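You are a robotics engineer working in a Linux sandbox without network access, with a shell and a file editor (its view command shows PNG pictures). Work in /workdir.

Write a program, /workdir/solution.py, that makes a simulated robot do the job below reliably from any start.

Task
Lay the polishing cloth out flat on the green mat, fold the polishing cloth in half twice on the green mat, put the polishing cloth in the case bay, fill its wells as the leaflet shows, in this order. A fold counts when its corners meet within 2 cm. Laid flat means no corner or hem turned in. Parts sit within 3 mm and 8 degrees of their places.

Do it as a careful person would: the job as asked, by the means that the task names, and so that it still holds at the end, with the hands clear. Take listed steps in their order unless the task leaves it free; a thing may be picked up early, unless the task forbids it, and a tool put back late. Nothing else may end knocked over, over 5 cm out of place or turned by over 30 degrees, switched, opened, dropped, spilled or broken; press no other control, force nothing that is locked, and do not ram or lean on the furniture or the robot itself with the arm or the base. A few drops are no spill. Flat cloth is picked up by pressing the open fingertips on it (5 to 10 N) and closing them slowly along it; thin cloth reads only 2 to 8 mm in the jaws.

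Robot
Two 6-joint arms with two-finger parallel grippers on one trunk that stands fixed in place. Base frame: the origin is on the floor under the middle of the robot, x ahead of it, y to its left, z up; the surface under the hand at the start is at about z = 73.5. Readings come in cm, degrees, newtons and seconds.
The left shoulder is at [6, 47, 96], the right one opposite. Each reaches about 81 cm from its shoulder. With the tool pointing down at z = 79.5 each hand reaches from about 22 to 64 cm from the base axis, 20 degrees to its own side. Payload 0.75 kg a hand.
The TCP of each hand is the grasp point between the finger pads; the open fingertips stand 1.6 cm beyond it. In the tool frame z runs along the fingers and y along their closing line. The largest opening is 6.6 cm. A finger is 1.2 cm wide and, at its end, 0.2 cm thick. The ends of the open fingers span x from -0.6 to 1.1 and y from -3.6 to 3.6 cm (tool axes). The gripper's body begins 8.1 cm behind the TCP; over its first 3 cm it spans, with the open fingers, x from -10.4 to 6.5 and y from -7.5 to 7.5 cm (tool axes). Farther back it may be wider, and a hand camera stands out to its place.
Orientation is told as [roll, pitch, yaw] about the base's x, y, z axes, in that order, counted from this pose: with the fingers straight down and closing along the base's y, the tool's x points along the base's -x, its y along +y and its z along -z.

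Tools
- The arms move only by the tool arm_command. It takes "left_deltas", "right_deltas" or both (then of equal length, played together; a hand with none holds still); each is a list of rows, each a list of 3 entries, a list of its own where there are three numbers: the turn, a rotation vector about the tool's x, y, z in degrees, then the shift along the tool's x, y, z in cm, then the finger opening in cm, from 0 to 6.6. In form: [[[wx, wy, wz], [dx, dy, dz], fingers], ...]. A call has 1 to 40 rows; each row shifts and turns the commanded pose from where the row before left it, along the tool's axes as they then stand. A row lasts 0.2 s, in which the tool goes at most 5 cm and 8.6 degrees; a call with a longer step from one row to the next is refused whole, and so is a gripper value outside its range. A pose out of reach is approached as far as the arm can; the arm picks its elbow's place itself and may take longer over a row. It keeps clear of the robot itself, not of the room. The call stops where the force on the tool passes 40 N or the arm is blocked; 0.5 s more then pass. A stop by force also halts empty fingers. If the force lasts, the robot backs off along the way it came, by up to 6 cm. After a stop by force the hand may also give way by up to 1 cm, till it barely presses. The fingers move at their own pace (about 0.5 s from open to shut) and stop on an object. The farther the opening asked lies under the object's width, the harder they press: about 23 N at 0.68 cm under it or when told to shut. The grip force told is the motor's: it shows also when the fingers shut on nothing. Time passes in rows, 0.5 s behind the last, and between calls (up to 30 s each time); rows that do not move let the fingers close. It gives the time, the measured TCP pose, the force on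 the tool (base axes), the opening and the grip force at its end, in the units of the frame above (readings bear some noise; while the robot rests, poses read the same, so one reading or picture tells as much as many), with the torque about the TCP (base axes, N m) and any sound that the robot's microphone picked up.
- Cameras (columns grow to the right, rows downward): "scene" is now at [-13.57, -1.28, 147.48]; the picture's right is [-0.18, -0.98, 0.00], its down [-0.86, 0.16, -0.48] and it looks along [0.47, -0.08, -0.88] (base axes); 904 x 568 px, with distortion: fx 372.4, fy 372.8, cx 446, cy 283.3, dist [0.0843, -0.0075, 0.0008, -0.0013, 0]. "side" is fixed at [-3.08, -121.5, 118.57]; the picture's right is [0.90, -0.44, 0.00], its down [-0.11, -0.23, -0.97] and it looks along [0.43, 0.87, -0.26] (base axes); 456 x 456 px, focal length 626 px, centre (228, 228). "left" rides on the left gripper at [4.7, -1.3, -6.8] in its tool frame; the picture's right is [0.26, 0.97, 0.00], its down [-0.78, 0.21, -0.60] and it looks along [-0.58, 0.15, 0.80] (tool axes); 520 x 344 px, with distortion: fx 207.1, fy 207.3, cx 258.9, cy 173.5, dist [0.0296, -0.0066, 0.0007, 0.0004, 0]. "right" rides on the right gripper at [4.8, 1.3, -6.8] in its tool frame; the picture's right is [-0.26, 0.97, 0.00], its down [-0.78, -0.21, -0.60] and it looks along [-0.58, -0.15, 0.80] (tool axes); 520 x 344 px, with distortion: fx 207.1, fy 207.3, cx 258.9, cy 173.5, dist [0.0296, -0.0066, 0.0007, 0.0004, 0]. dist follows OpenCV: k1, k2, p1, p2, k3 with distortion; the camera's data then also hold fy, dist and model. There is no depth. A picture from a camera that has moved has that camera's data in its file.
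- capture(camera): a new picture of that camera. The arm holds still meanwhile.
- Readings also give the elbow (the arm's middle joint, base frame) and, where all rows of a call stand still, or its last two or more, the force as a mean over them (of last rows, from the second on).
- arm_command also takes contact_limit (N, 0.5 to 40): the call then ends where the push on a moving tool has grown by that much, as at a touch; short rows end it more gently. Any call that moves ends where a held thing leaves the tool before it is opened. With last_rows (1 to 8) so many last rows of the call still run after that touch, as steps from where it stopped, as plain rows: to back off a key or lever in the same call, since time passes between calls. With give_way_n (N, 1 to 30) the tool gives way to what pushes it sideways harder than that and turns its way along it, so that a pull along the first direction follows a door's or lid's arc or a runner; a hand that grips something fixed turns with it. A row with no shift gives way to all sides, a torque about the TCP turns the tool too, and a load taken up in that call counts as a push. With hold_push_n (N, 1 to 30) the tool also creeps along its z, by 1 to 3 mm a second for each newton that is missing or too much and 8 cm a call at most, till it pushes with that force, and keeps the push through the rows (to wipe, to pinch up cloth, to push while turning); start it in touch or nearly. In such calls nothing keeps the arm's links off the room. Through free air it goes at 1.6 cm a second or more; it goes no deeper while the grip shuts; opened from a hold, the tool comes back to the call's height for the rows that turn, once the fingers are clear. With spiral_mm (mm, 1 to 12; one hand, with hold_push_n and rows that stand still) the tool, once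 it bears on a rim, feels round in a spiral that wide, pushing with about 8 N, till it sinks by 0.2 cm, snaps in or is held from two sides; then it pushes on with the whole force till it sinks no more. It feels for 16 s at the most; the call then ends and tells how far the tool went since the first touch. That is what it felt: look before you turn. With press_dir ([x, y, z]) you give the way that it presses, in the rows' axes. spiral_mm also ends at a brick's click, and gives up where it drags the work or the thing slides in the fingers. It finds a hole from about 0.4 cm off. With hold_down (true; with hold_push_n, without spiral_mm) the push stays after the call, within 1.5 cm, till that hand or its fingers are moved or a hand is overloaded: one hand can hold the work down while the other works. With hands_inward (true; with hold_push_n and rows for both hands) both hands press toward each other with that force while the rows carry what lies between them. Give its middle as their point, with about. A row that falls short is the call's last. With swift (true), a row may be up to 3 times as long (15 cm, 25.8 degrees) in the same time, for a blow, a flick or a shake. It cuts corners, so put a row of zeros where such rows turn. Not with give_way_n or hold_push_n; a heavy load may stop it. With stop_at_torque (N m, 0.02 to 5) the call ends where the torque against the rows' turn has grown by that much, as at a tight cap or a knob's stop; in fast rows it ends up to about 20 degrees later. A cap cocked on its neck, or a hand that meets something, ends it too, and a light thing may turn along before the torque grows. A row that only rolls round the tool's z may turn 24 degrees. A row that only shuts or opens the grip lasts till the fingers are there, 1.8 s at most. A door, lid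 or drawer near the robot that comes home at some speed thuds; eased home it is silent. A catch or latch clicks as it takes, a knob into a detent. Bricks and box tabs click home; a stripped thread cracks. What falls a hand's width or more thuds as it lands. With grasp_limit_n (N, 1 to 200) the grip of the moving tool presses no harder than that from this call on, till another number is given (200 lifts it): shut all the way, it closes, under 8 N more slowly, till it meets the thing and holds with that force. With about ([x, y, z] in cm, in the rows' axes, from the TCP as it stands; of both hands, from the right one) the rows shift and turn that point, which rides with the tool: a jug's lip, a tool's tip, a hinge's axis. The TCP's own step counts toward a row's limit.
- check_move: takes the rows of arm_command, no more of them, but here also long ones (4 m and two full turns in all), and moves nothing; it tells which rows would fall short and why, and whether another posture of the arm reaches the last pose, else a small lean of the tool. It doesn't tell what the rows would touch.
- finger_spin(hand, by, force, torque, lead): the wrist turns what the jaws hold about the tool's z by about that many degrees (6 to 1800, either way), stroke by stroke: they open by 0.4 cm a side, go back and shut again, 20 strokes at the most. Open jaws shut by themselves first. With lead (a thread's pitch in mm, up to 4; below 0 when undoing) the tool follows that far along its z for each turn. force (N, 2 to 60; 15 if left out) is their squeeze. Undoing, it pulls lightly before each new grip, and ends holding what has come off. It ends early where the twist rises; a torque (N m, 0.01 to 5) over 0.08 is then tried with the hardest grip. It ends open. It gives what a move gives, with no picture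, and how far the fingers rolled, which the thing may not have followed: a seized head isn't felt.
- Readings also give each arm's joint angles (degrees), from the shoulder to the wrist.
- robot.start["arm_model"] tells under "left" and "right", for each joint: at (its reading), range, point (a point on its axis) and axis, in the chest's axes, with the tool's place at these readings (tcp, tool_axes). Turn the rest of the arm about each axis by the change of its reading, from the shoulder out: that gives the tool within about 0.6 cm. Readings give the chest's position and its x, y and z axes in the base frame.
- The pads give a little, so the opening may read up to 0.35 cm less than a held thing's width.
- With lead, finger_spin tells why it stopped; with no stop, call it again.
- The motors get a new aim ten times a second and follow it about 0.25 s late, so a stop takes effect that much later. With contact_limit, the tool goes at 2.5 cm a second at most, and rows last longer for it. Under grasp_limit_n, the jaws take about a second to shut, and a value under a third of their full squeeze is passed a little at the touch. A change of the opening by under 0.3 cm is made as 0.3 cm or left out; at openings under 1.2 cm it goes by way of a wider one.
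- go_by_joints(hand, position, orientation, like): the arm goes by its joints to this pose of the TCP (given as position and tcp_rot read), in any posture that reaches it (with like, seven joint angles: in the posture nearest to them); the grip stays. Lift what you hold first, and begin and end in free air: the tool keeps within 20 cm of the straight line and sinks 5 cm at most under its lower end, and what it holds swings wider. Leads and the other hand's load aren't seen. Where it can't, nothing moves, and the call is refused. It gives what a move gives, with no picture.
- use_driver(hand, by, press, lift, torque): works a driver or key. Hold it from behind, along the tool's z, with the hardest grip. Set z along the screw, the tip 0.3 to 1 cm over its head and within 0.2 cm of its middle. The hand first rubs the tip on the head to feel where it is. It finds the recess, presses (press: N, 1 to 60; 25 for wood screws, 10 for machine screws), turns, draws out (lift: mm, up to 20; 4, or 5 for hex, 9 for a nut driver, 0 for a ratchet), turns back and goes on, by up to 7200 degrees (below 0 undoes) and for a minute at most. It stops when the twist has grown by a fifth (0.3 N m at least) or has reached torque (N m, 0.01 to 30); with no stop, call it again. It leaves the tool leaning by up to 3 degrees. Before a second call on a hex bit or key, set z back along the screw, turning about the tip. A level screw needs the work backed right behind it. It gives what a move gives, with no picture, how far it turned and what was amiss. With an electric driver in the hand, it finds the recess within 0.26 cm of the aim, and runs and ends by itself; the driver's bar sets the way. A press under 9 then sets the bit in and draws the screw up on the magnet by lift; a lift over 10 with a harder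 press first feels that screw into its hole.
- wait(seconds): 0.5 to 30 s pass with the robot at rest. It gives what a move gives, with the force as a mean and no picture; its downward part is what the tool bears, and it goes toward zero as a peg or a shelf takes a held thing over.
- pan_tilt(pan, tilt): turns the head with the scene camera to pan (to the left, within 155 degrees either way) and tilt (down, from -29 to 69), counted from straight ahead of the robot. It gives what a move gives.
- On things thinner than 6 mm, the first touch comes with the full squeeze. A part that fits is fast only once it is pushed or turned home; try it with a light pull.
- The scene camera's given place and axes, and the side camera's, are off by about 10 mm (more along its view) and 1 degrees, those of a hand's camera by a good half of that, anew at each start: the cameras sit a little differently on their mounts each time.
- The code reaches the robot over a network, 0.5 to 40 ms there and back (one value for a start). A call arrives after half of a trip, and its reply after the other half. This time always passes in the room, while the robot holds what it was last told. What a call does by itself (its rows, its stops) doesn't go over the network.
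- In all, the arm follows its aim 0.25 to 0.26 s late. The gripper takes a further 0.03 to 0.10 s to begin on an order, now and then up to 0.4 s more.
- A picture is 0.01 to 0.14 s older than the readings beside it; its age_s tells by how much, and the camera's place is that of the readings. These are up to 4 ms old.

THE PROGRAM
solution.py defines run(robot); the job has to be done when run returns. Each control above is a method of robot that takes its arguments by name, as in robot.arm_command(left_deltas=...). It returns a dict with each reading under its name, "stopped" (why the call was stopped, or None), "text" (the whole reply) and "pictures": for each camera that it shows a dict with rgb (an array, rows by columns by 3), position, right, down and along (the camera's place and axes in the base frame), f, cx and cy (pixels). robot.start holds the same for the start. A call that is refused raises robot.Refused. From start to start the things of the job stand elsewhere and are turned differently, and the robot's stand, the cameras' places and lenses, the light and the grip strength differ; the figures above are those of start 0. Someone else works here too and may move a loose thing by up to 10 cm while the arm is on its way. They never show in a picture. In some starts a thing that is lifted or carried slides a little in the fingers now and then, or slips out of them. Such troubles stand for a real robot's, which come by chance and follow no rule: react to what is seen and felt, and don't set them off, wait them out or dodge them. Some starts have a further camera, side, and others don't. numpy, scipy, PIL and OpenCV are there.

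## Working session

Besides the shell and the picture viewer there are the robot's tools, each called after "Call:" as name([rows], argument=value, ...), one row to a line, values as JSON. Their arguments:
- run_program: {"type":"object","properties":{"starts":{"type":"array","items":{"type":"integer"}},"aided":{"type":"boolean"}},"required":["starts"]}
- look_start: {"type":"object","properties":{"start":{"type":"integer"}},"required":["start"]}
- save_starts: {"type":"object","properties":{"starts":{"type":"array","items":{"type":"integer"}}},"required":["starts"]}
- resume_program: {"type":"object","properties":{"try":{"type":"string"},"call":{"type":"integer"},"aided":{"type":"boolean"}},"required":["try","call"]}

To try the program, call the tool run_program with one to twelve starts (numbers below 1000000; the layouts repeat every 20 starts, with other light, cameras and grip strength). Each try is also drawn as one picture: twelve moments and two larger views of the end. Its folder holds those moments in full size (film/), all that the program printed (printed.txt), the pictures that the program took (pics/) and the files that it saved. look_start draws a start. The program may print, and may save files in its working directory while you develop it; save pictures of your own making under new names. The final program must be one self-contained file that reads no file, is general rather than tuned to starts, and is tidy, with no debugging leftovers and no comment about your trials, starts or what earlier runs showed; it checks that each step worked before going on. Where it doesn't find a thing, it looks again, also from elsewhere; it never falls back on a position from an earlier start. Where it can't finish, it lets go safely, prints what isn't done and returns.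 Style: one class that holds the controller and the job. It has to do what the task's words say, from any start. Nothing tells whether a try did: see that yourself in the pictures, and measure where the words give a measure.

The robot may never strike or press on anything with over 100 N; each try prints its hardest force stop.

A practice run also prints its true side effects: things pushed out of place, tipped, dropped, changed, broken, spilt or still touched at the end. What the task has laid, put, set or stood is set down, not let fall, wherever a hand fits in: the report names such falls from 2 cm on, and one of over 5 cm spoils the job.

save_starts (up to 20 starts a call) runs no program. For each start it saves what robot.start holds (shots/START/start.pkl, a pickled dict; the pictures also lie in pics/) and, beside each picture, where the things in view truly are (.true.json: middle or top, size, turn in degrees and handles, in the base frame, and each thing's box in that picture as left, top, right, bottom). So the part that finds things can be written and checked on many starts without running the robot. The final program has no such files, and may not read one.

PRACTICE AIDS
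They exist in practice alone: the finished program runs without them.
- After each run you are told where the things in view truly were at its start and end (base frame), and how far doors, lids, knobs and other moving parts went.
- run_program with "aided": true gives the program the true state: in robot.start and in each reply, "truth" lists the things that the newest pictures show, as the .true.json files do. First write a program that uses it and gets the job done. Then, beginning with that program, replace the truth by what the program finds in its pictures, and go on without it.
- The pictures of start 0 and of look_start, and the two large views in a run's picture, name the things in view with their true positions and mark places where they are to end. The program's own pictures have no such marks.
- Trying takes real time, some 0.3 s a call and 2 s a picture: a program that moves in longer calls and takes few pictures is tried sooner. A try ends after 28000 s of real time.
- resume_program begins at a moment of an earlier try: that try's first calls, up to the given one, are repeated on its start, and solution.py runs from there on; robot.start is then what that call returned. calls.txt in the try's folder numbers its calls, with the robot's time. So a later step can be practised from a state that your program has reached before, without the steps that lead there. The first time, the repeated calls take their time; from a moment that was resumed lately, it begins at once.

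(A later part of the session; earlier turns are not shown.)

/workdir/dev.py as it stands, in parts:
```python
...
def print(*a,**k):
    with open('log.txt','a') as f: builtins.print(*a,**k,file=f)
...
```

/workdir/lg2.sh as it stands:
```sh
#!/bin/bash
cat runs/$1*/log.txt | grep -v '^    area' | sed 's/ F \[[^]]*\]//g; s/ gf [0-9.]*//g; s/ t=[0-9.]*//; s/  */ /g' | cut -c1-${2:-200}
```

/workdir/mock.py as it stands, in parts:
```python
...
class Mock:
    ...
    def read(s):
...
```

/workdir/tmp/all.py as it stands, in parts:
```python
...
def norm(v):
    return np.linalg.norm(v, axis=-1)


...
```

```bash
cd /workdir && for s in 564 568 572 573 576 578 560 562 570 571 575; do echo "== $s"; ./lg2.sh 105_start$s 230 | sed -n '/R fold1/,/R fold_again/p' | grep -v "^.*slid\|miss\|R fold1" | cut -c1-230; done
```

```text
== 564
[124] far left scene [-2.67 3.18 0.1 ] [-17.86 2.95 0.1 ]
[141] R bare 1.25
[143] hem [-3.17 3.17 0.1 ] fold [-17.76 2.95 0.1 ] width 14.60
[151] down off [array([-0.01, 0.13, 0.11]), array([-0.05, -0.04, -0.06])] | l at [-3.3 3.3 0.3] lag [-0. 0.3 -1.7] yaw 1 lean 8 op 4.24 | r at [-17.5 2.9 0.3] lag [-0.4 -0. -1.5] yaw 1 lean 30 op 4.1
 [152] STOP stopped in row 2 (right hand): the held thing left the tool; the commanded pose is now the measured one
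[155] pinch | l at [-3.6 3.5 1.4] lag [ 0.3 -0.4 1.4] yaw 1 lean 7 op 0.22 | r at [-17.5 2.9 2.2] lag [0.1 0.1 0.8] yaw 1 lean 30 op 0.0
[166] down off [array([ 0.01, -0.03, -0.03])] | r at [-17.4 2.9 0.3] lag [ 0. -0.1 -1.5] yaw 1 lean 30 op 4.08
[169] pinch | r at [-17.6 2.9 2.1] lag [0.2 0. 0.8] yaw 1 lean 30 op 0.0
[177] SNAP 5 see [[-1.9, 16.0, 0.1], [-2.5, -9.4, 0.1], [-2.2, -9.7, 0.3], [-2.5, 15.7, 1.0]] top 76.5 open 0.48
R fold_again False a416 [15.9 29.3] w5.3
== 568
[148] far left scene [0.49 2.91 0.1 ] [-14.34 2.75 0.1 ]
[166] R bare 1.40
[168] hem [0.34 2.91 0.1 ] fold [-14.36 2.75 0.1 ] width 14.70
 [179] STOP stopped in row 5 (left hand): the held thing left the tool; the commanded pose is now the measured one
[181] down off [array([-0.09, -0.06, 0.1 ]), array([-0.1 , 0.29, -0.17])] | l at [0.2 2.8 0.2] lag [-0.3 0.1 -1.6] yaw 0 lean 3 op 4.33 | r at [-14.1 3. 0.1] lag [-0.2 0. -1.4] yaw 0 lean 26 op 4.32
[184] pinch | l at [0. 3.3 1.6] lag [ 0.2 -0.4 1.1] yaw 1 lean 2 op 0.2 | r at [-14.2 2.9 1.9] lag [ 0.2 -0.1 1. ] yaw 1 lean 26 op 0.0
[195] down off [array([ 0.07, -0.05, -0.12])] | r at [-13.9 2.7 0.2] lag [-0.3 0.1 -1.4] yaw 1 lean 26 op 4.12
 [197] STOP stopped in row 5 (right hand): the held thing left the tool; the commanded pose is now the measured one
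[198] pinch | r at [-14.2 2.7 1.2] lag [0. 0. 0.] yaw 1 lean 26 op 0.0
[206] SNAP 6 see [[1.3, 16.1, 0.1], [0.8, -9.7, 0.1], [1.0, -10.7, 0.6], [1.1, 16.1, 0.3]] top 76.5 open 0.48
R fold_again False a420 [15.9 29.4] w4.2
== 572
[131] far left scene [-2.63 -1.88 0.1 ] [-17.68 -2.57 0.1 ]
[148] R bare 1.15
[150] hem [-3.31 -1.91 0.1 ] fold [-17.79 -2.58 0.1 ] width 14.50
[162] down off [array([-0.05, -0.03, 0.1 ]), array([-0.06, 0.21, -0.06])] | l at [-3.5 -1.9 0.2] lag [-0.1 -0. -1.5] yaw 3 lean 0 op 4.14 | r at [-17.5 -2.4 0.3] lag [-0.5 -0.3 -2. ] yaw 3 lean 27 op 4.45
 [163] STOP stopped in row 2 (right hand): the force on the tool passed its limit at 40 N (the readings are from after the stop); the commanded pose is now the measured one
[171] pinch | l at [-3.7 -2. 1.9] lag [0.3 0.1 0.8] yaw 2 lean 0 op 0.19 | r at [-17.5 -3.7 1.4] lag [0. 1.1 1.5] yaw 2 lean 25 op 0.0
[184] down off [array([-0.07, 0.13, -0.11])] | r at [-17.5 -2.4 0.2] lag [-0.4 0.7 -1.9] yaw 3 lean 27 op 4.52
 [185] STOP stopped in row 2 (right hand): the force on the tool passed its limit at 40 N (the readings are from after the stop); the commanded pose is now the measured one
[192] pinch | r at [-17.5 -3.4 1.9] lag [0. 0.8 1. ] yaw 2 lean 25 op 0.0
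[200] SNAP 5 see [[-2.5, 11.1, 0.1], [-2.4, -14.6, 0.1], [-2.0, -14.8, 0.2], [-2.6, 10.9, 0.6]] top 76.7 open 0.47
R fold_again False a413 [15.9 29.1] w4.8
== 573
[170] far left scene [-3.02 -3.07 0.1 ] [-17.87 -4.33 0.1 ]
[188] R bare 1.10
[190] hem [-3.28 -3.09 0.1 ] fold [-17.94 -4.34 0.1 ] width 14.72
 [199] STOP stopped in row 4 (right hand): the held thing left the tool; the commanded pose is now the measured one
[205] down off [array([ 0.06, -0.25, 0.1 ]), array([-0.19, 0.05, 0.19])] | l at [-3.3 -3.4 0.2] lag [-0.2 0.4 -1.7] yaw 4 lean 1 op 4.29 | r at [-17.8 -4.3 0.5] lag [ 0. -0.4 -1.8] yaw 5 lean 27 op 4.36
[208] pinch | l at [-3.4 -2.8 1.7] lag [ 0. -0.3 1. ] yaw 5 lean 0 op 0.18 | r at [-17.7 -4.9 1.6] lag [0.1 0.6 1.4] yaw 5 lean 25 op 0.0
[222] down off [array([-0.17, -0.04, 0.03])] | r at [-17.8 -4.3 0.3] lag [ 0.3 -0.6 -2. ] yaw 6 lean 26 op 4.09
 [224] STOP stopped in row 1 (right hand): the held thing left the tool; the commanded pose is now the measured one
[225] pinch | r at [-17.8 -4.1 0.4] lag [ 0. 0. -0.] yaw 6 lean 27 op 0.0
[233] SNAP 7 see [[-3.1, 10.1, 0.1], [-3.4, -16.1, 0.1], [-3.6, -16.5, 0.8], [-3.1, 10.5, 0.6]] top 76.6 open 0.47
R fold_again False a411 [16.2 27.6] w3.5
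== 576
[122] far left scene [-3.25 0.45 0.1 ] [-17.98 -0.32 0.1 ]
[138] R bare 1.30
[140] hem [-3.63 0.43 0.1 ] fold [-18.14 -0.33 0.1 ] width 14.53
 [150] STOP stopped in row 5 (right hand): the held thing left the tool; the commanded pose is now the measured one
[153] down off [array([-0.1 , 0.02, 0.04]), array([-0.15, 0.4 , -0.07])] | l at [-3.8 0.4 0.1] lag [-0.4 0.2 -1.6] yaw 3 lean 1 op 4.35 | r at [-17.9 0.1 0.2] lag [ 0.2 -0.4 -1.2] yaw 4 lean 26 op 4.4
 [154] STOP stopped in row 2 (right hand): the force on the tool passed its limit at 40 N (the readings are from after the stop); the commanded pose is now the measured one
[161] pinch | l at [-4.1 0.7 1.5] lag [ 0.3 -0.3 1.2] yaw 3 lean 1 op 0.17 | r at [-18.1 -0.3 2. ] lag [0.3 0. 1. ] yaw 3 lean 26 op 0.0
 [174] STOP stopped in row 5 (right hand): the held thing left the tool; the commanded pose is now the measured one
[175] down off [array([ 0.01, -0. , -0.09])] | r at [-17.8 -0.3 0.2] lag [-0.1 0. -1.6] yaw 3 lean 27 op 4.4
 [177] STOP stopped in row 6 (right hand): the held thing left the tool; the commanded pose is now the measured one
[178] pinch | r at [-18.2 -0.6 1.7] lag [-0. -0. -0.] yaw 3 lean 26 op 0.0
[186] SNAP 5 see [[-3.1, 13.9, 0.1], [-2.5, -11.8, 0.1], [-2.2, -12.2, 0.6], [-3.5, 13.8, 0.5]] top 76.5 open 0.48
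R fold_again False a418 [15.7 29.6] w4.7
== 578
[152] far left scene [-2.93 3.41 0.1 ] [-17.92 2.7 0.1 ]
[170] R bare 1.10
[172] hem [-3.26 3.4 0.1 ] fold [-17.82 2.7 0.1 ] width 14.59
[182] down off [array([ 0.1 , -0.14, 0.18]), array([-0.12, -0.02, 0.02])] | l at [-3.3 3.2 0.3] lag [-0.2 0.5 -1.5] yaw 3 lean 4 op 4.28 | r at [-17.6 2.7 0.3] lag [ 0.2 -0.1 -1. ] yaw 3 lean 26 op 4.42
 [183] STOP stopped in row 2 (right hand): the force on the tool passed its limit at 40 N (the readings are from after the stop); the commanded pose is now the measured one
[190] pinch | l at [-3.5 3.6 1.5] lag [ 0.1 -0.2 1.2] yaw 3 lean 4 op 0.2 | r at [-17.9 2.4 1.8] lag [0.4 0.3 1.1] yaw 3 lean 26 op 0.0
[202] down off [array([ 0.07, 0.04, -0.04])] | r at [-17.4 2.8 0.3] lag [-0. 0. -1.5] yaw 2 lean 26 op 4.11
[205] pinch | r at [-17.6 2.6 2.1] lag [0.1 0.1 0.9] yaw 3 lean 26 op 0.0
[213] SNAP 6 see [[-1.4, 15.0, 0.1], [-3.1, -10.0, 0.1], [-2.8, -10.8, 0.7], [-1.6, 15.8, 0.4]] top 76.6 open 0.47
R fold_again False a416 [15.5 29.2] w4.1
== 560
[125] far left scene [-3.12 0. 0.1 ] [-18.12 -0.19 0.1 ]
[144] R bare 0.80
[165] R bare 1.60
[167] hem [-3.49 -0. 0.1 ] fold [-17.96 -0.19 0.1 ] width 14.47
[179] down off [array([ 0. , -0.14, 0.08]), array([0.16, 0.04, 0.07])] | l at [-3.6 -0.1 0.2] lag [-0.4 0.4 -1.7] yaw 1 lean 2 op 4.34 | r at [-17.5 -0.1 0.4] lag [-0.3 -0.2 -1.3] yaw 0 lean 27 op 4.29
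[182] pinch | l at [-3.7 0. 2.2] lag [ 0.1 -0. 0.5] yaw 1 lean 1 op 0.23 | r at [-17.8 -0.7 1.3] lag [0.2 0.6 1.6] yaw 1 lean 26 op 0.23
[184] apart 3.5 | l at [-3.7 0. 2.2] lag [ 0.1 -0. 0.5] yaw 1 lean 1 op 0.23 | r at [-17.8 -0.7 1.3] lag [0.2 0.6 1.6] yaw 1 lean 26 op 0.23
[184] R square at [-6. -0.04 0. ] 15 cost 14 rolls [-6. 18.]
[191] laid | l at [0.4 2. 0.9] lag [ 0.5 -0. 1.3] yaw 15 lean 5 op 0.23 | r at [-12.7 -2.1 1.2] lag [ 0.4 -0.2 1. ] yaw 11 lean 31 op 0.25
 [195] STOP stopped in row 6 (left hand): the force on the tool passed its limit at 40 N (the readings are from after the stop); the commanded pose is now the measured one
[199] SNAP 5 see [[-2.3, 14.6, 0.5], [-2.8, 13.9, 0.3], [-2.7, 14.2, 0.1], [-1.9, 13.8, 0.5]] top 75.9 open 0.26
R fold_again True a232 [15.3 16.1] w1.7
== 562
[128] far left scene [ 1.19 -2.88 0.1 ] [-13.66 -3.38 0.1 ]
[147] R bare 1.35
[149] hem [ 1.11 -2.88 0.1 ] fold [-13.66 -3.38 0.1 ] width 14.78
[160] down off [array([-0.06, 0.09, -0.02]), array([0.05, 0.08, 0.02])] | l at [ 1. -2.8 0.1] lag [ 0.1 0.4 -1.5] yaw 2 lean 1 op 4.2 | r at [-13.3 -3.3 0.3] lag [-0. -0.1 -1.5] yaw 2 lean 27 op 4.21
[163] pinch | l at [ 0.7 -2.5 1.4] lag [ 0.3 -0.4 1.3] yaw 2 lean 2 op 0.16 | r at [-13.5 -4. 1.2] lag [0.2 0.6 1.8] yaw 3 lean 26 op 0.25
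[165] apart 3.7 | l at [ 0.7 -2.5 1.4] lag [ 0.3 -0.4 1.3] yaw 2 lean 2 op 0.16 | r at [-13.5 -4. 1.2] lag [0.2 0.6 1.8] yaw 3 lean 26 op 0.25
[165] R square at [-6.01 -1.96 0. ] 15 cost 9 rolls [15. 21.]
[172] laid | l at [ 0.8 -0. 0.6] lag [0. 0.1 0.7] yaw 15 lean 15 op 0.16 | r at [-13. -4. 1.2] lag [0. 0.4 1.2] yaw 10 lean 33 op 0.25
 [176] STOP stopped in row 3 (left hand): the force on the tool passed its limit at 40 N (the readings are from after the stop); the commanded pose is now the measured one
[179] SNAP 5 see [[-2.6, 12.6, 0.5], [-2.7, 11.8, 0.3], [-2.1, 11.6, 0.1], [-2.9, 12.5, 0.8]] top 75.7 open 0.27
R fold_again True a234 [15.4 15.9] w0.9
== 570
[123] far left scene [ 0.48 -1.12 0.1 ] [-14.51 -1.31 0.1 ]
[140] R bare 1.50
[142] hem [ 0.05 -1.13 0.1 ] fold [-14.59 -1.31 0.1 ] width 14.64
[152] down off [array([0.07, 0.07, 0.13]), array([0.05, 0.19, 0.23])] | l at [ 0. -1.1 0.2] lag [-0.3 0. -1.3] yaw 1 lean 1 op 4.1 | r at [-14.2 -1.1 0.5] lag [-0.5 -0.3 -1.6] yaw 1 lean 25 op 4.44
[155] pinch | l at [-0.4 -1.3 1.5] lag [0.3 0.2 1.2] yaw 1 lean 1 op 0.19 | r at [-14.4 -1.8 1.1] lag [0.1 0.5 1.8] yaw 1 lean 24 op 0.27
[157] apart 3.1 | l at [-0.4 -1.3 1.5] lag [0.3 0.2 1.2] yaw 1 lean 1 op 0.19 | r at [-14.4 -1.8 1.1] lag [0.1 0.5 1.8] yaw 1 lean 24 op 0.27
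[157] R square at [-1.5 0.03 0. ] 45 cost 10 rolls [12. 33.]
[164] laid | l at [3.3 5.1 0.9] lag [ 0. -0. 1.1] yaw 45 lean 12 op 0.19 | r at [-6.7 -5.2 1. ] lag [-0.3 0.3 0.3] yaw 38 lean 40 op 0.27
 [168] TEXT left hand out of reach, approached as far as the arm can: row 2 (row 2: joint 2 at its end (1 is at the shoulder); short by 0.4 cm and 0.0 degrees)
[171] SNAP 5 see [[-5.7, 14.6, 0.5], [-5.3, 14.1, 0.3], [-4.5, 14.2, 0.1], [-6.0, 14.0, 0.9]] top 76.1 open 0.27
R fold_again True a234 [15.5 15.9] w1.4
== 571
[168] far left scene [-2.55 -1.86 0.1 ] [-17.59 -1.97 0.1 ]
[185] R bare 0.40
[202] R bare 1.55
[204] hem [-3.49 -1.87 0.1 ] fold [-18.14 -1.98 0.1 ] width 14.65
[214] down off [array([-0.15, 0.08, 0.09]), array([-0.13, 0.11, 0.02])] | l at [-3.7 -1.8 0.2] lag [ 0.3 0.6 -1.7] yaw 0 lean 0 op 4.37 | r at [-17.9 -1.9 0.3] lag [-0. -0.3 -1.6] yaw 1 lean 24 op 4.39
[217] pinch | l at [-4. -1.4 1.3] lag [ 0.4 -0.5 1.4] yaw 0 lean 2 op 0.17 | r at [-18.1 -2.4 1.3] lag [0.3 0.4 1.6] yaw 1 lean 24 op 0.36
[219] apart 3.2 | l at [-4. -1.4 1.3] lag [ 0.4 -0.5 1.4] yaw 0 lean 2 op 0.17 | r at [-18.1 -2.4 1.3] lag [0.3 0.4 1.6] yaw 1 lean 24 op 0.36
[219] R square at [-3.03 -1.96 0. ] 30 cost 14 rolls [-6. 30.]
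[226] laid | l at [3. 1.5 1.3] lag [ 0.4 0.8 -0.5] yaw 30 lean 6 op 0.17 | r at [-8.9 -5.7 1.2] lag [0.4 0.1 1.3] yaw 23 lean 38 op 0.34
[233] SNAP 7 see [[-2.7, 12.9, 0.5], [-2.7, 12.2, 0.3], [-4.1, 12.9, 0.1], [-1.7, 11.9, 0.5]] top 75.9 open 0.27
R fold_again True a232 [15.6 16.3] w1.7
== 575
[180] far left scene [-2.39 1.74 0.1 ] [-17.69 1.49 0.1 ]
[197] R bare 0.95
[199] hem [-3.01 1.73 0.1 ] fold [-17.59 1.49 0.1 ] width 14.58
[210] down off [array([ 0.09, -0.17, 0.06]), array([-0.18, 0.02, 0.26])] | l at [-3. 1.6 0.2] lag [-0.1 0.2 -1.4] yaw 1 lean 0 op 4.25 | r at [-17.4 1.5 0.6] lag [-0.2 -0.6 -2. ] yaw 22 lean 35 op 4.34
[213] pinch | l at [-3.5 1.7 1.5] lag [0.4 0. 1.2] yaw 1 lean 1 op 0.16 | r at [-16.9 0.8 1.4] lag [-0.4 0.7 1.6] yaw 21 lean 33 op 0.18
[215] apart 5.0 | l at [-3.5 1.7 1.5] lag [0.4 0. 1.2] yaw 1 lean 1 op 0.16 | r at [-16.9 0.8 1.4] lag [-0.4 0.7 1.6] yaw 21 lean 33 op 0.18
[215] R square at [-6.02 -3.97 0. ] 15 cost 14 rolls [-6. 3.]
[222] laid | l at [ 0.7 -2.2 1.1] lag [ 0.6 0.7 -0.1] yaw 15 lean 6 op 0.16 | r at [-12.7 -6.1 1.3] lag [-0.2 0.1 0.9] yaw 34 lean 35 op 0.18
[228] SNAP 7 see [[-0.6, 10.2, 0.1], [-2.7, 8.9, 0.2], [-3.0, 8.6, 0.1], [-3.9, 10.5, 0.3]] top 76.8 open 0.27
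R fold_again True a227 [15.2 16.7] w2.6
```

```bash
cd /workdir && cat tmp/t13.py; ls runs | cut -c1-3 | uniq | tail -12
```

```text
import sys,glob,re,numpy as np
rows=[]
def hands(l): 
    return {h:(np.array(p.split(),float),np.array(g.split(),float),float(o)) for h,p,g,o in re.findall(r'\| (\w) at \[(.*?)\] lag \[(.*?)\].*? op ([\d.]+)',l)}
for r in sys.argv[1:]:
  for d in sorted(glob.glob(f'runs/{r}*')):
    L=open(d+'/log.txt').read().split('\n')
    for i,l in enumerate(L):
        if not re.search(r'hem .* fold .* width',l): continue
        rest=L[i:i+40]; g=lambda pat:next((x for x in rest if re.search(pat,x)),'')
        if not g('R square along') or not g(r'\] laid'): continue
        out=[]
        for t in ('down off',r'\] pinch',r'\] laid'):
            H=hands(g(t))
            if len(H)<2: continue
            v=H['l'][0]-H['r'][0]; w=v+H['l'][1]-H['r'][1]; out.append('%.1f/%.1f'%(np.linalg.norm(v[:2]),np.linalg.norm(w[:2])))
        sq=re.sub(r' +',' ',g('R square along'))
        rows.append((float(sq.split('SPREAD')[1].split()[0]),d[-3:],*out,'z %.1f %.1f op %.2f %.2f'%(H['l'][0][2],H['r'][0][2],H['l'][2],H['r'][2]),g('rolls').split('rolls')[-1].split(' t=')[0],sq[15:].split(' z ')[0]))
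for r in sorted(rows): print(*r)
094
095
096
097
098
099
100
101
102
103
104
105
```

```bash
cd /workdir && cat > tmp/t14.py <<'E'
import sys,glob,re,numpy as np
def hands(l): 
    return {h:(np.array(p.split(),float),np.array(g.split(),float),float(y),float(n),float(o)) for h,p,g,y,n,o in re.findall(r'\| (\w) at \[(.*?)\] lag \[(.*?)\] yaw (\S+) lean (\S+) op ([\d.]+)',l)}
rows=[]
for r in sys.argv[1:]:
  for d in sorted(glob.glob(f'runs/{r}*')):
    L=open(d+'/log.txt').read().split('\n')
    for i,l in enumerate(L):
        m=re.search(r'hem \[(.*?)\] fold \[(.*?)\] width (\S+)',l)
        if not m: continue
        hem,fold=(np.array(m.group(k).split(),float) for k in (1,2)); u=(hem-fold)/np.linalg.norm(hem-fold)
        rest=L[i:i+40]; g=lambda pat:next((x for x in rest if re.search(pat,x)),'')
        D,P=hands(g('down off')),hands(g(r'\] pinch'))
        if len(D)<2 or len(P)<2: continue
        near=min(D,key=lambda h:D[h][0][0]); far='lr'[near=='l']
        sq=g('R square along'); j=rest.index(g(r'\] pinch')); stop='S' if any('40 N' in x for x in rest[:j]) else '-'
        sp=float(sq.split('SPREAD')[1].split()[0]) if sq and g(r'\] laid') and rest.index(sq)<rest.index(g('R fold_again'))+2 else -1
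        rows.append((round((D[near][0]-fold)@u,2),d[5:8]+d[-4:],near,'lean %d skew %d'%(D[near][3],D[near][2]-D[far][2]),'z %.1f'%D[near][0][2],'lag',D[near][1],'op %.2f'%P[near][4],stop,'far %.2f op %.2f'%((D[far][0]-hem)@u,P[far][4]),'w',m.group(3),'SP',sp))
for r in sorted(rows,key=lambda r:r[0]): print(*r)
E
python3 tmp/t14.py 097 098 099 100 101 102 103 104 105
```

```text
(no output)
```

```bash
cd /workdir && grep -a -n "hem \[" runs/105_start560/log.txt | cut -c1-200; grep -a -n "down off" runs/105_start560/log.txt | tail -2 | cut -c1-300; cat lg2.sh
```

```text
50:R fold1 top-lower left [0.1 0.4 0.1] right [ 0.1 -0.4  0.6] hem [-3.6  0.2  0.3] sides [15.1 30.1] #4
56:[167] hem [-3.49 -0.    0.1 ] fold [-17.96  -0.19   0.1 ] width 14.47 t=201.1
59:[179] down off [array([ 0.  , -0.14,  0.08]), array([0.16, 0.04, 0.07])] t=212.1 | l at [-3.6 -0.1  0.2] lag [-0.4  0.4 -1.7] yaw 1 lean 2 F [-9.5, 11.3, 16.1] op 4.34 gf 2.0 | r at [-17.5  -0.1   0.4] lag [-0.3 -0.2 -1.3] yaw 0 lean 27 F [-3.8, -7.8, 12.4] op 4.29 gf 0.1
80:[218] down off [array([ 0.13, -0.07,  0.11])] t=255.7 | r at [-5.1 -1.2  0.4] lag [-0.5 -0.5 -1.9] yaw 16 lean 29 F [-8.1, -12.2, 16.5] op 2.54 gf 0.0
#!/bin/bash
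cat runs/$1*/log.txt | grep -v '^    area' | sed 's/ F \[[^]]*\]//g; s/ gf [0-9.]*//g; s/ t=[0-9.]*//; s/  */ /g' | cut -c1-${2:-200}
```

```bash
cd /workdir && sed -i 's/lean (\\S+) op/lean (\\S+) .*?op/' tmp/t14.py && python3 tmp/t14.py 097 098 099 100 101 102 103 104 105
```

```text
0.14 105t573 r lean 27 skew 1 z 0.5 lag [ 0.  -0.4 -1.8] op 0.00 - far -0.05 op 0.18 w 14.72 SP -1
0.19 105t575 r lean 35 skew 21 z 0.6 lag [-0.2 -0.6 -2. ] op 0.18 - far 0.01 op 0.16 w 14.58 SP 3.32
0.22 105t578 r lean 26 skew 0 z 0.3 lag [ 0.2 -0.1 -1. ] op 0.00 S far -0.05 op 0.20 w 14.59 SP -1
0.24 105t571 r lean 24 skew 1 z 0.3 lag [-0.  -0.3 -1.6] op 0.36 - far -0.21 op 0.17 w 14.65 SP 2.63
0.26 105t564 r lean 30 skew 0 z 0.3 lag [-0.4 -0.  -1.5] op 0.00 - far -0.13 op 0.22 w 14.60 SP -1
0.26 105t568 r lean 26 skew 0 z 0.1 lag [-0.2  0.  -1.4] op 0.00 - far -0.14 op 0.20 w 14.70 SP -1
0.26 105t576 r lean 26 skew 1 z 0.2 lag [ 0.2 -0.4 -1.2] op 0.00 S far -0.17 op 0.17 w 14.53 SP -1
0.3 105t572 r lean 27 skew 0 z 0.3 lag [-0.5 -0.3 -2. ] op 0.00 S far -0.19 op 0.19 w 14.50 SP -1
0.36 105t562 r lean 27 skew 0 z 0.3 lag [-0.  -0.1 -1.5] op 0.25 - far -0.11 op 0.16 w 14.78 SP 1.39
0.39 105t570 r lean 25 skew 0 z 0.5 lag [-0.5 -0.3 -1.6] op 0.27 - far -0.05 op 0.19 w 14.64 SP 1.71
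0.46 105t560 r lean 27 skew -1 z 0.4 lag [-0.3 -0.2 -1.3] op 0.23 - far -0.11 op 0.23 w 14.47 SP 0.98
0.66 102t512 r lean 26 skew 1 z 0.3 lag [-0.5 -0.1 -1.7] op 0.30 - far -0.03 op 0.59 w 14.52 SP 1.27
0.69 102t500 r lean 26 skew 0 z 0.4 lag [-0.2 -0.1 -1.3] op 0.22 - far -0.01 op 0.15 w 14.51 SP 0.88
0.7 103t528 r lean 27 skew 2 z 0.5 lag [-0.  -0.2 -1.3] op 0.17 - far -0.37 op 0.82 w 14.66 SP 3.78
0.71 104t546 r lean 27 skew 1 z 0.4 lag [-0.2  0.4 -0.7] op 0.21 - far -0.16 op 0.23 w 14.38 SP 3.03
0.74 103t533 r lean 26 skew 1 z 0.6 lag [ 0.3 -0.3 -1.5] op 0.22 - far -0.00 op 0.01 w 14.24 SP -1
0.76 102t510 r lean 27 skew 0 z 0.6 lag [-0.1 -0.4 -1.6] op 0.20 - far -0.17 op 0.15 w 14.72 SP 3.26
0.77 103t522 r lean 26 skew 1 z 0.4 lag [-0.2 -0.  -1.2] op 0.23 - far -0.03 op 0.17 w 14.40 SP 1.53
0.8 099t427 l lean 42 skew 0 z 0.6 lag [-0.2  0.2 -1. ] op 0.82 - far 0.02 op 0.21 w 14.58 SP 1.16
0.8 103t530 r lean 28 skew 10 z 0.6 lag [-0.5 -0.4 -2. ] op 0.23 - far -0.07 op 0.20 w 14.57 SP 1.5
0.82 103t520 r lean 27 skew 1 z 0.4 lag [-0.6 -0.1 -1.7] op 0.26 - far -0.28 op 0.16 w 14.50 SP 2.28
0.82 104t540 r lean 27 skew 0 z 0.5 lag [-0.5 -0.1 -1.3] op 0.29 - far -0.02 op 0.21 w 14.64 SP 1.81
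0.82 104t553 r lean 26 skew 0 z 0.5 lag [-0.3 -0.2 -1.9] op 0.18 - far -0.02 op 0.18 w 14.55 SP 17.74
0.84 104t552 r lean 26 skew 0 z 0.4 lag [-0.5 -0.3 -1.9] op 0.30 - far -0.08 op 0.20 w 14.63 SP 1.26
0.85 104t548 r lean 26 skew 0 z 0.5 lag [-0.4  0.3 -0.8] op 0.31 - far -0.22 op 0.20 w 14.70 SP 4.54
0.87 104t550 r lean 27 skew 1 z 0.6 lag [-0.1 -0.5 -2. ] op 0.18 - far -0.11 op 0.00 w 14.68 SP 14.28
0.88 102t503 r lean 27 skew -1 z 0.3 lag [-0.3 -0.2 -1.1] op 0.19 - far -0.07 op 0.27 w 14.35 SP 1.24
0.89 104t547 l lean 30 skew 0 z 0.5 lag [-0.   0.6 -1.6] op 0.21 - far -0.08 op 0.00 w 14.57 SP -1
0.9 104t542 r lean 27 skew 0 z 0.5 lag [-0.5 -0.  -1.7] op 0.25 - far -0.22 op 0.15 w 14.53 SP 1.69
0.9 104t544 r lean 31 skew 0 z 0.4 lag [-0.5  0.  -1.2] op 0.21 - far -0.17 op 0.24 w 14.49 SP 2.28
0.91 103t524 r lean 30 skew 0 z 0.5 lag [-0.1 -0.5 -1.6] op 0.24 - far 0.08 op 0.16 w 14.54 SP 1.66
0.92 102t501 r lean 33 skew 29 z 0.5 lag [-0.4 -0.6 -2.3] op 0.23 - far -0.02 op 0.17 w 14.54 SP -1
0.96 101t427 l lean 43 skew 0 z 0.6 lag [-0.2  0.3 -1.5] op 0.30 - far 0.54 op 0.76 w 14.63 SP 3.8
0.97 100t427 l lean 43 skew 0 z 0.6 lag [-0.3  0.1 -1.3] op 0.18 - far 0.41 op 0.00 w 14.57 SP -1
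0.98 103t537 r lean 27 skew 0 z 0.4 lag [-0.6 -0.  -1.7] op 0.18 - far -0.15 op 0.26 w 14.33 SP 2.36
0.99 098t427 l lean 43 skew 0 z 0.6 lag [-0.2  0.4 -1.3] op 0.18 - far -0.10 op 0.20 w 14.38 SP 14.41
0.99 102t507 l lean 27 skew 1 z 0.4 lag [-0.1  0.5 -1.4] op 0.20 - far -0.10 op 0.20 w 14.49 SP 5.35
0.99 102t514 r lean 29 skew 20 z 0.7 lag [-0.2 -0.4 -1.9] op 0.22 - far 0.02 op 0.16 w 14.58 SP 1.54
1.0 103t526 r lean 27 skew -1 z 0.5 lag [-1.2 -0.1 -2. ] op 0.19 - far 0.02 op 0.22 w 14.30 SP 5.05
```

```bash
cd /workdir && cat sq.py | head -30; cat cu.py; ls runs/105_start570
```

```text
# python3 sq.py cols half RUN:snap ... : enlarged top views round the cloth
import sys,glob,pickle
from dev import *
cols,half=int(sys.argv[1]),float(sys.argv[2]); ims=[]; N=1560//cols//2*2
for a in sys.argv[3:]:
    r,ks=a.split(':'); d=glob.glob(f'runs/{r}*')[0]
    for k in ks.split(','):
        tag,cam,mat,ax,c,t=pickle.load(open(f'{d}/snap_{int(k):02d}.pkl','rb')); cam['rgb']=cam['rgb'].astype(np.float32)
        j=Job.__new__(Job); j.mat,j.mat_axes=mat,ax; o=j.cloth_outline(cam)[0]; m=(o.max(0)+o.min(0))/2
        res=2*half/N; X=np.stack(np.meshgrid(m[0]+half-np.arange(N)*res,m[1]+half-np.arange(N)*res,[73.9],indexing='ij'),-1)[:,:,0]
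        px=j.project(cam,X).astype(np.float32); im=cv2.remap(cam['rgb'],px[...,0],px[...,1],cv2.INTER_CUBIC)
        im=np.clip(im*1.25,0,255).astype(np.uint8)[...,::-1].copy()
        for i,p in enumerate(c):
            q=j.on_plane(cam,j.project(cam,p[None]),73.9)[0]; q=(int((m[1]+half-q[1])/res),int((m[0]+half-q[0])/res)); cv2.circle(im,q,2,(255,0,0),-1); cv2.putText(im,str(i),q,0,.5,(255,255,255))
        cv2.putText(im,'%s #%s %.1f'%(d.split('start')[1],k,norm(c[:,None]-c[None]).max()),(3,14),0,.5,(0,255,255)); ims.append(im)
ims+=[ims[0]*0]*(-len(ims)%cols); cv2.imwrite('tmp/m.png',np.vstack([np.hstack(ims[i:i+cols]) for i in range(0,len(ims),cols)]))
import sys,glob,cv2,numpy as np
cols=int(sys.argv[1]); ims=[cv2.resize(cv2.imread(f),(220,220),interpolation=cv2.INTER_AREA) for r in sys.argv[2:] for f in sorted(glob.glob(f'runs/{r}*/cu_*.png'))]
ims+=[ims[0]*0]*(-len(ims)%cols); cv2.imwrite('tmp/m.png',np.vstack([np.hstack(ims[i:i+cols]) for i in range(0,len(ims),cols)]))
calls.txt
cu_00.png
cu_01.png
cu_02.png
cu_03.png
cu_04.png
cu_05.png
film
film.png
log.txt
pic_bay.pkl
pics
printed.txt
snap_00.pkl
snap_01.pkl
snap_02.pkl
snap_03.pkl
snap_04.pkl
snap_05.pkl
snap_06.pkl
snap_07.pkl
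solution.py
state_00.pkl
state_01.pkl
state_02.pkl
state_03.pkl
state_04.pkl
state_05.pkl
state_06.pkl
state_07.pkl
top_00.png
top_01.png
top_02.png
top_03.png
top_04.png
top_05.png
top_06.png
top_07.png
```

```bash
cd /workdir && python3 sq.py 5 12 105_start560:5 105_start562:5 105_start570:5 105_start571:7 105_start575:7 105_start560:6 105_start562:6 105_start570:6 105_start571:8 105_start575:8 2>&1 | tail -3
```

```text
    j=Job.__new__(Job); j.mat,j.mat_axes=mat,ax; o=j.cloth_outline(cam)[0]; m=(o.max(0)+o.min(0))/2
                                                   ~~~~~~~~~~~~~~~~~~~~^^^
TypeError: 'NoneType' object is not subscriptable
```

```bash
cd /workdir && sed -i 's/o=j.cloth_outline(cam)\[0\]; m=(o.max(0)+o.min(0))\/2/o=j.cloth_outline(cam); o=o[0] if o and np.ptp(o[0],axis=0)[:2].min()>12 and c[0,1]>mat[1]-21 else (mat+vec(5,-32.5,0))[None]; m=(o.max(0)+o.min(0))\/2/' sq.py && python3 sq.py 5 12 105_start560:5 105_start562:5 105_start570:5 105_start571:7 105_start575:7 105_start560:6 105_start562:6 105_start570:6 105_start571:8 105_start575:8 2>&1 | tail -3
```

```text
(no output)
```

View /workdir/tmp/m.png

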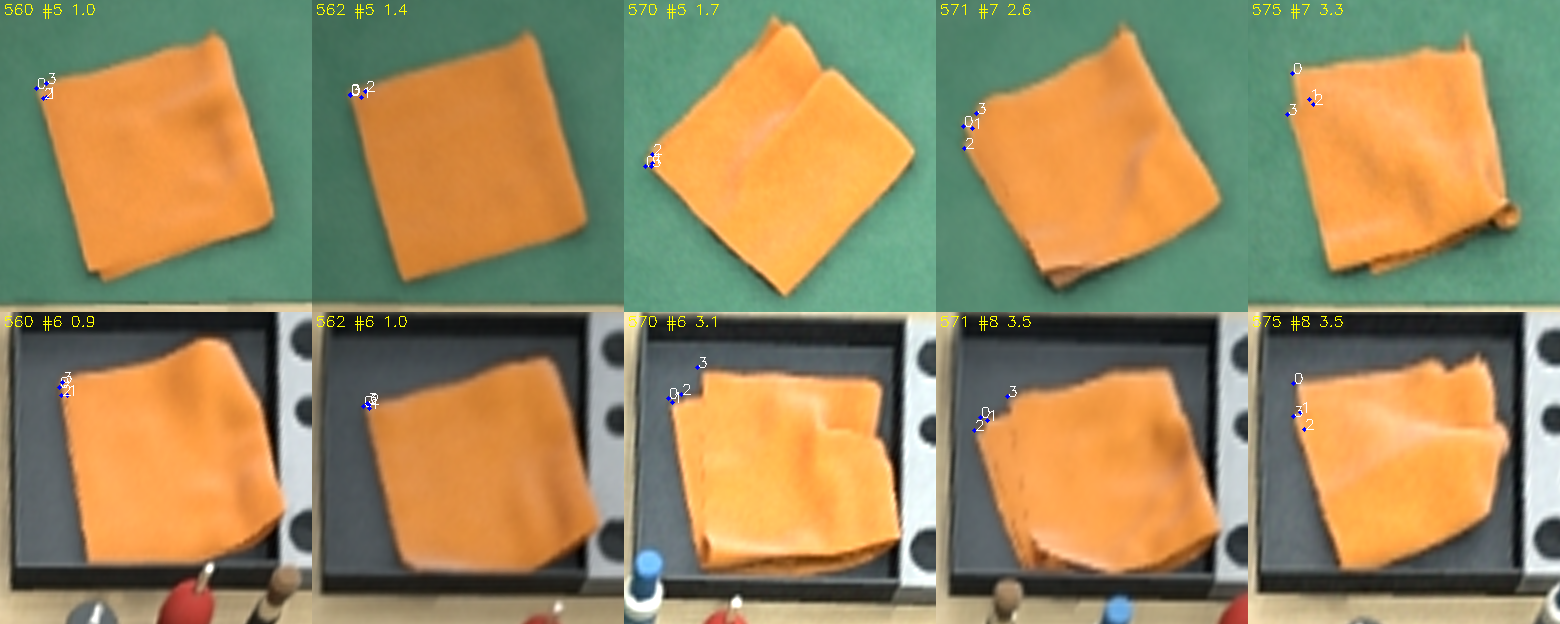

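```bash
cd /workdir && cat > tmp/t15.py <<'E'
import sys,glob,re,numpy as np
for r in sys.argv[1:]:
  for d in sorted(glob.glob(f'runs/{r}*')):
    L=open(d+'/log.txt').read().split('\n')
    for i,l in enumerate(L):
        if 'R square along' not in l: continue
        rest=L[i+1:i+30]; g=lambda pat:[x for x in rest if re.search(pat,x)]
        if not g('R bay'): continue
        j=rest.index(g('R bay')[0]); rest=rest[:j+1]
        sp=float(l.split('SPREAD')[1].split()[0])
        if sp>2.7: continue
        at=[x for x in L[:i] if 'R square at' in x][-1]
        ops=[re.findall(r'yaw (\S+) lean (\S+) .*?op ([\d.]+)',x)[0] for x in g(r'\] pinch|\] laid')]
        print(d[5:8]+d[-4:],re.sub(' +',' ',at.split('square at')[1].split(' t=')[0]),re.sub(' +',' ',l.split('out')[1].split(' z')[0]),'%.1f ->'%sp,g('R bay')[0].split('SPREAD')[1],ops,'S'*len(g('STOP')))
E
python3 tmp/t15.py 096 097 102 103 104 105
```

```text
102t512  [-1.5 0. 0. ] 45 cost 13 rolls [ 3. 33.]  [ 0.3 -0.6 -0.3 0.6] 1.3 ->  1.27 [] 
102t514  [-6.08 -5.92 0. ] 15 cost 10 rolls [12. 12.]  [ 0.2 -0.4 -0.4 0.5] 1.5 ->  1.36 [('19', '31', '0.32'), ('3', '1', '0.32')] 
104t540  [-6. -0.01 0. ] 15 cost 13 rolls [-3. 18.]  [ 0.5 -0.1 -0.9 0.6] 1.8 ->  1.30 [('17', '29', '0.39'), ('0', '1', '0.39')] 
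104t542  [-3. 0.02 0. ] 30 cost 9 rolls [15. 27.]  [ 0.6 -0.3 -0.9 0.6] 1.7 ->  0.96 [('30', '39', '0.31'), ('0', '0', '0.31')] 
104t544  [-8.98 2.08 0. ] 0 cost 13 rolls [-6. 18.]  [ 0.7 -0.3 -1.3 0.8] 2.3 ->  1.81 [('1', '9', '0.16'), ('1', '0', '0.16')] 
104t552  [-6.07 -3.89 0. ] 15 cost 13 rolls [-3. 21.]  [ 0.2 -0.3 -0.4 0.4] 1.3 ->  0.95 [('14', '30', '0.36'), ('2', '1', '0.35')] 
105t560  [-6. -0.04 0. ] 15 cost 14 rolls [-6. 18.]  [ 0.4 -0.1 0.1 -0.4] 1.0 ->  0.86 [('17', '26', '0.33'), ('0', '1', '0.33')] 
105t562  [-6.01 -1.96 0. ] 15 cost 9 rolls [15. 21.]  [ 0.5 -0.3 -0.6 0.4] 1.4 ->  1.04 [('16', '31', '0.34'), ('1', '0', '0.34')] 
105t570  [-1.5 0.03 0. ] 45 cost 10 rolls [12. 33.]  [ 0.5 -0.1 -0.6 0.3] 1.7 ->  3.06 [('46', '40', '0.19'), ('0', '0', '0.2')] 
105t571  [-3.03 -1.96 0. ] 30 cost 14 rolls [-6. 30.]  [ 0.3 -0.3 1. -1. ] 2.6 ->  3.47 [('39', '38', '0.29'), ('11', '1', '0.34')] 
```

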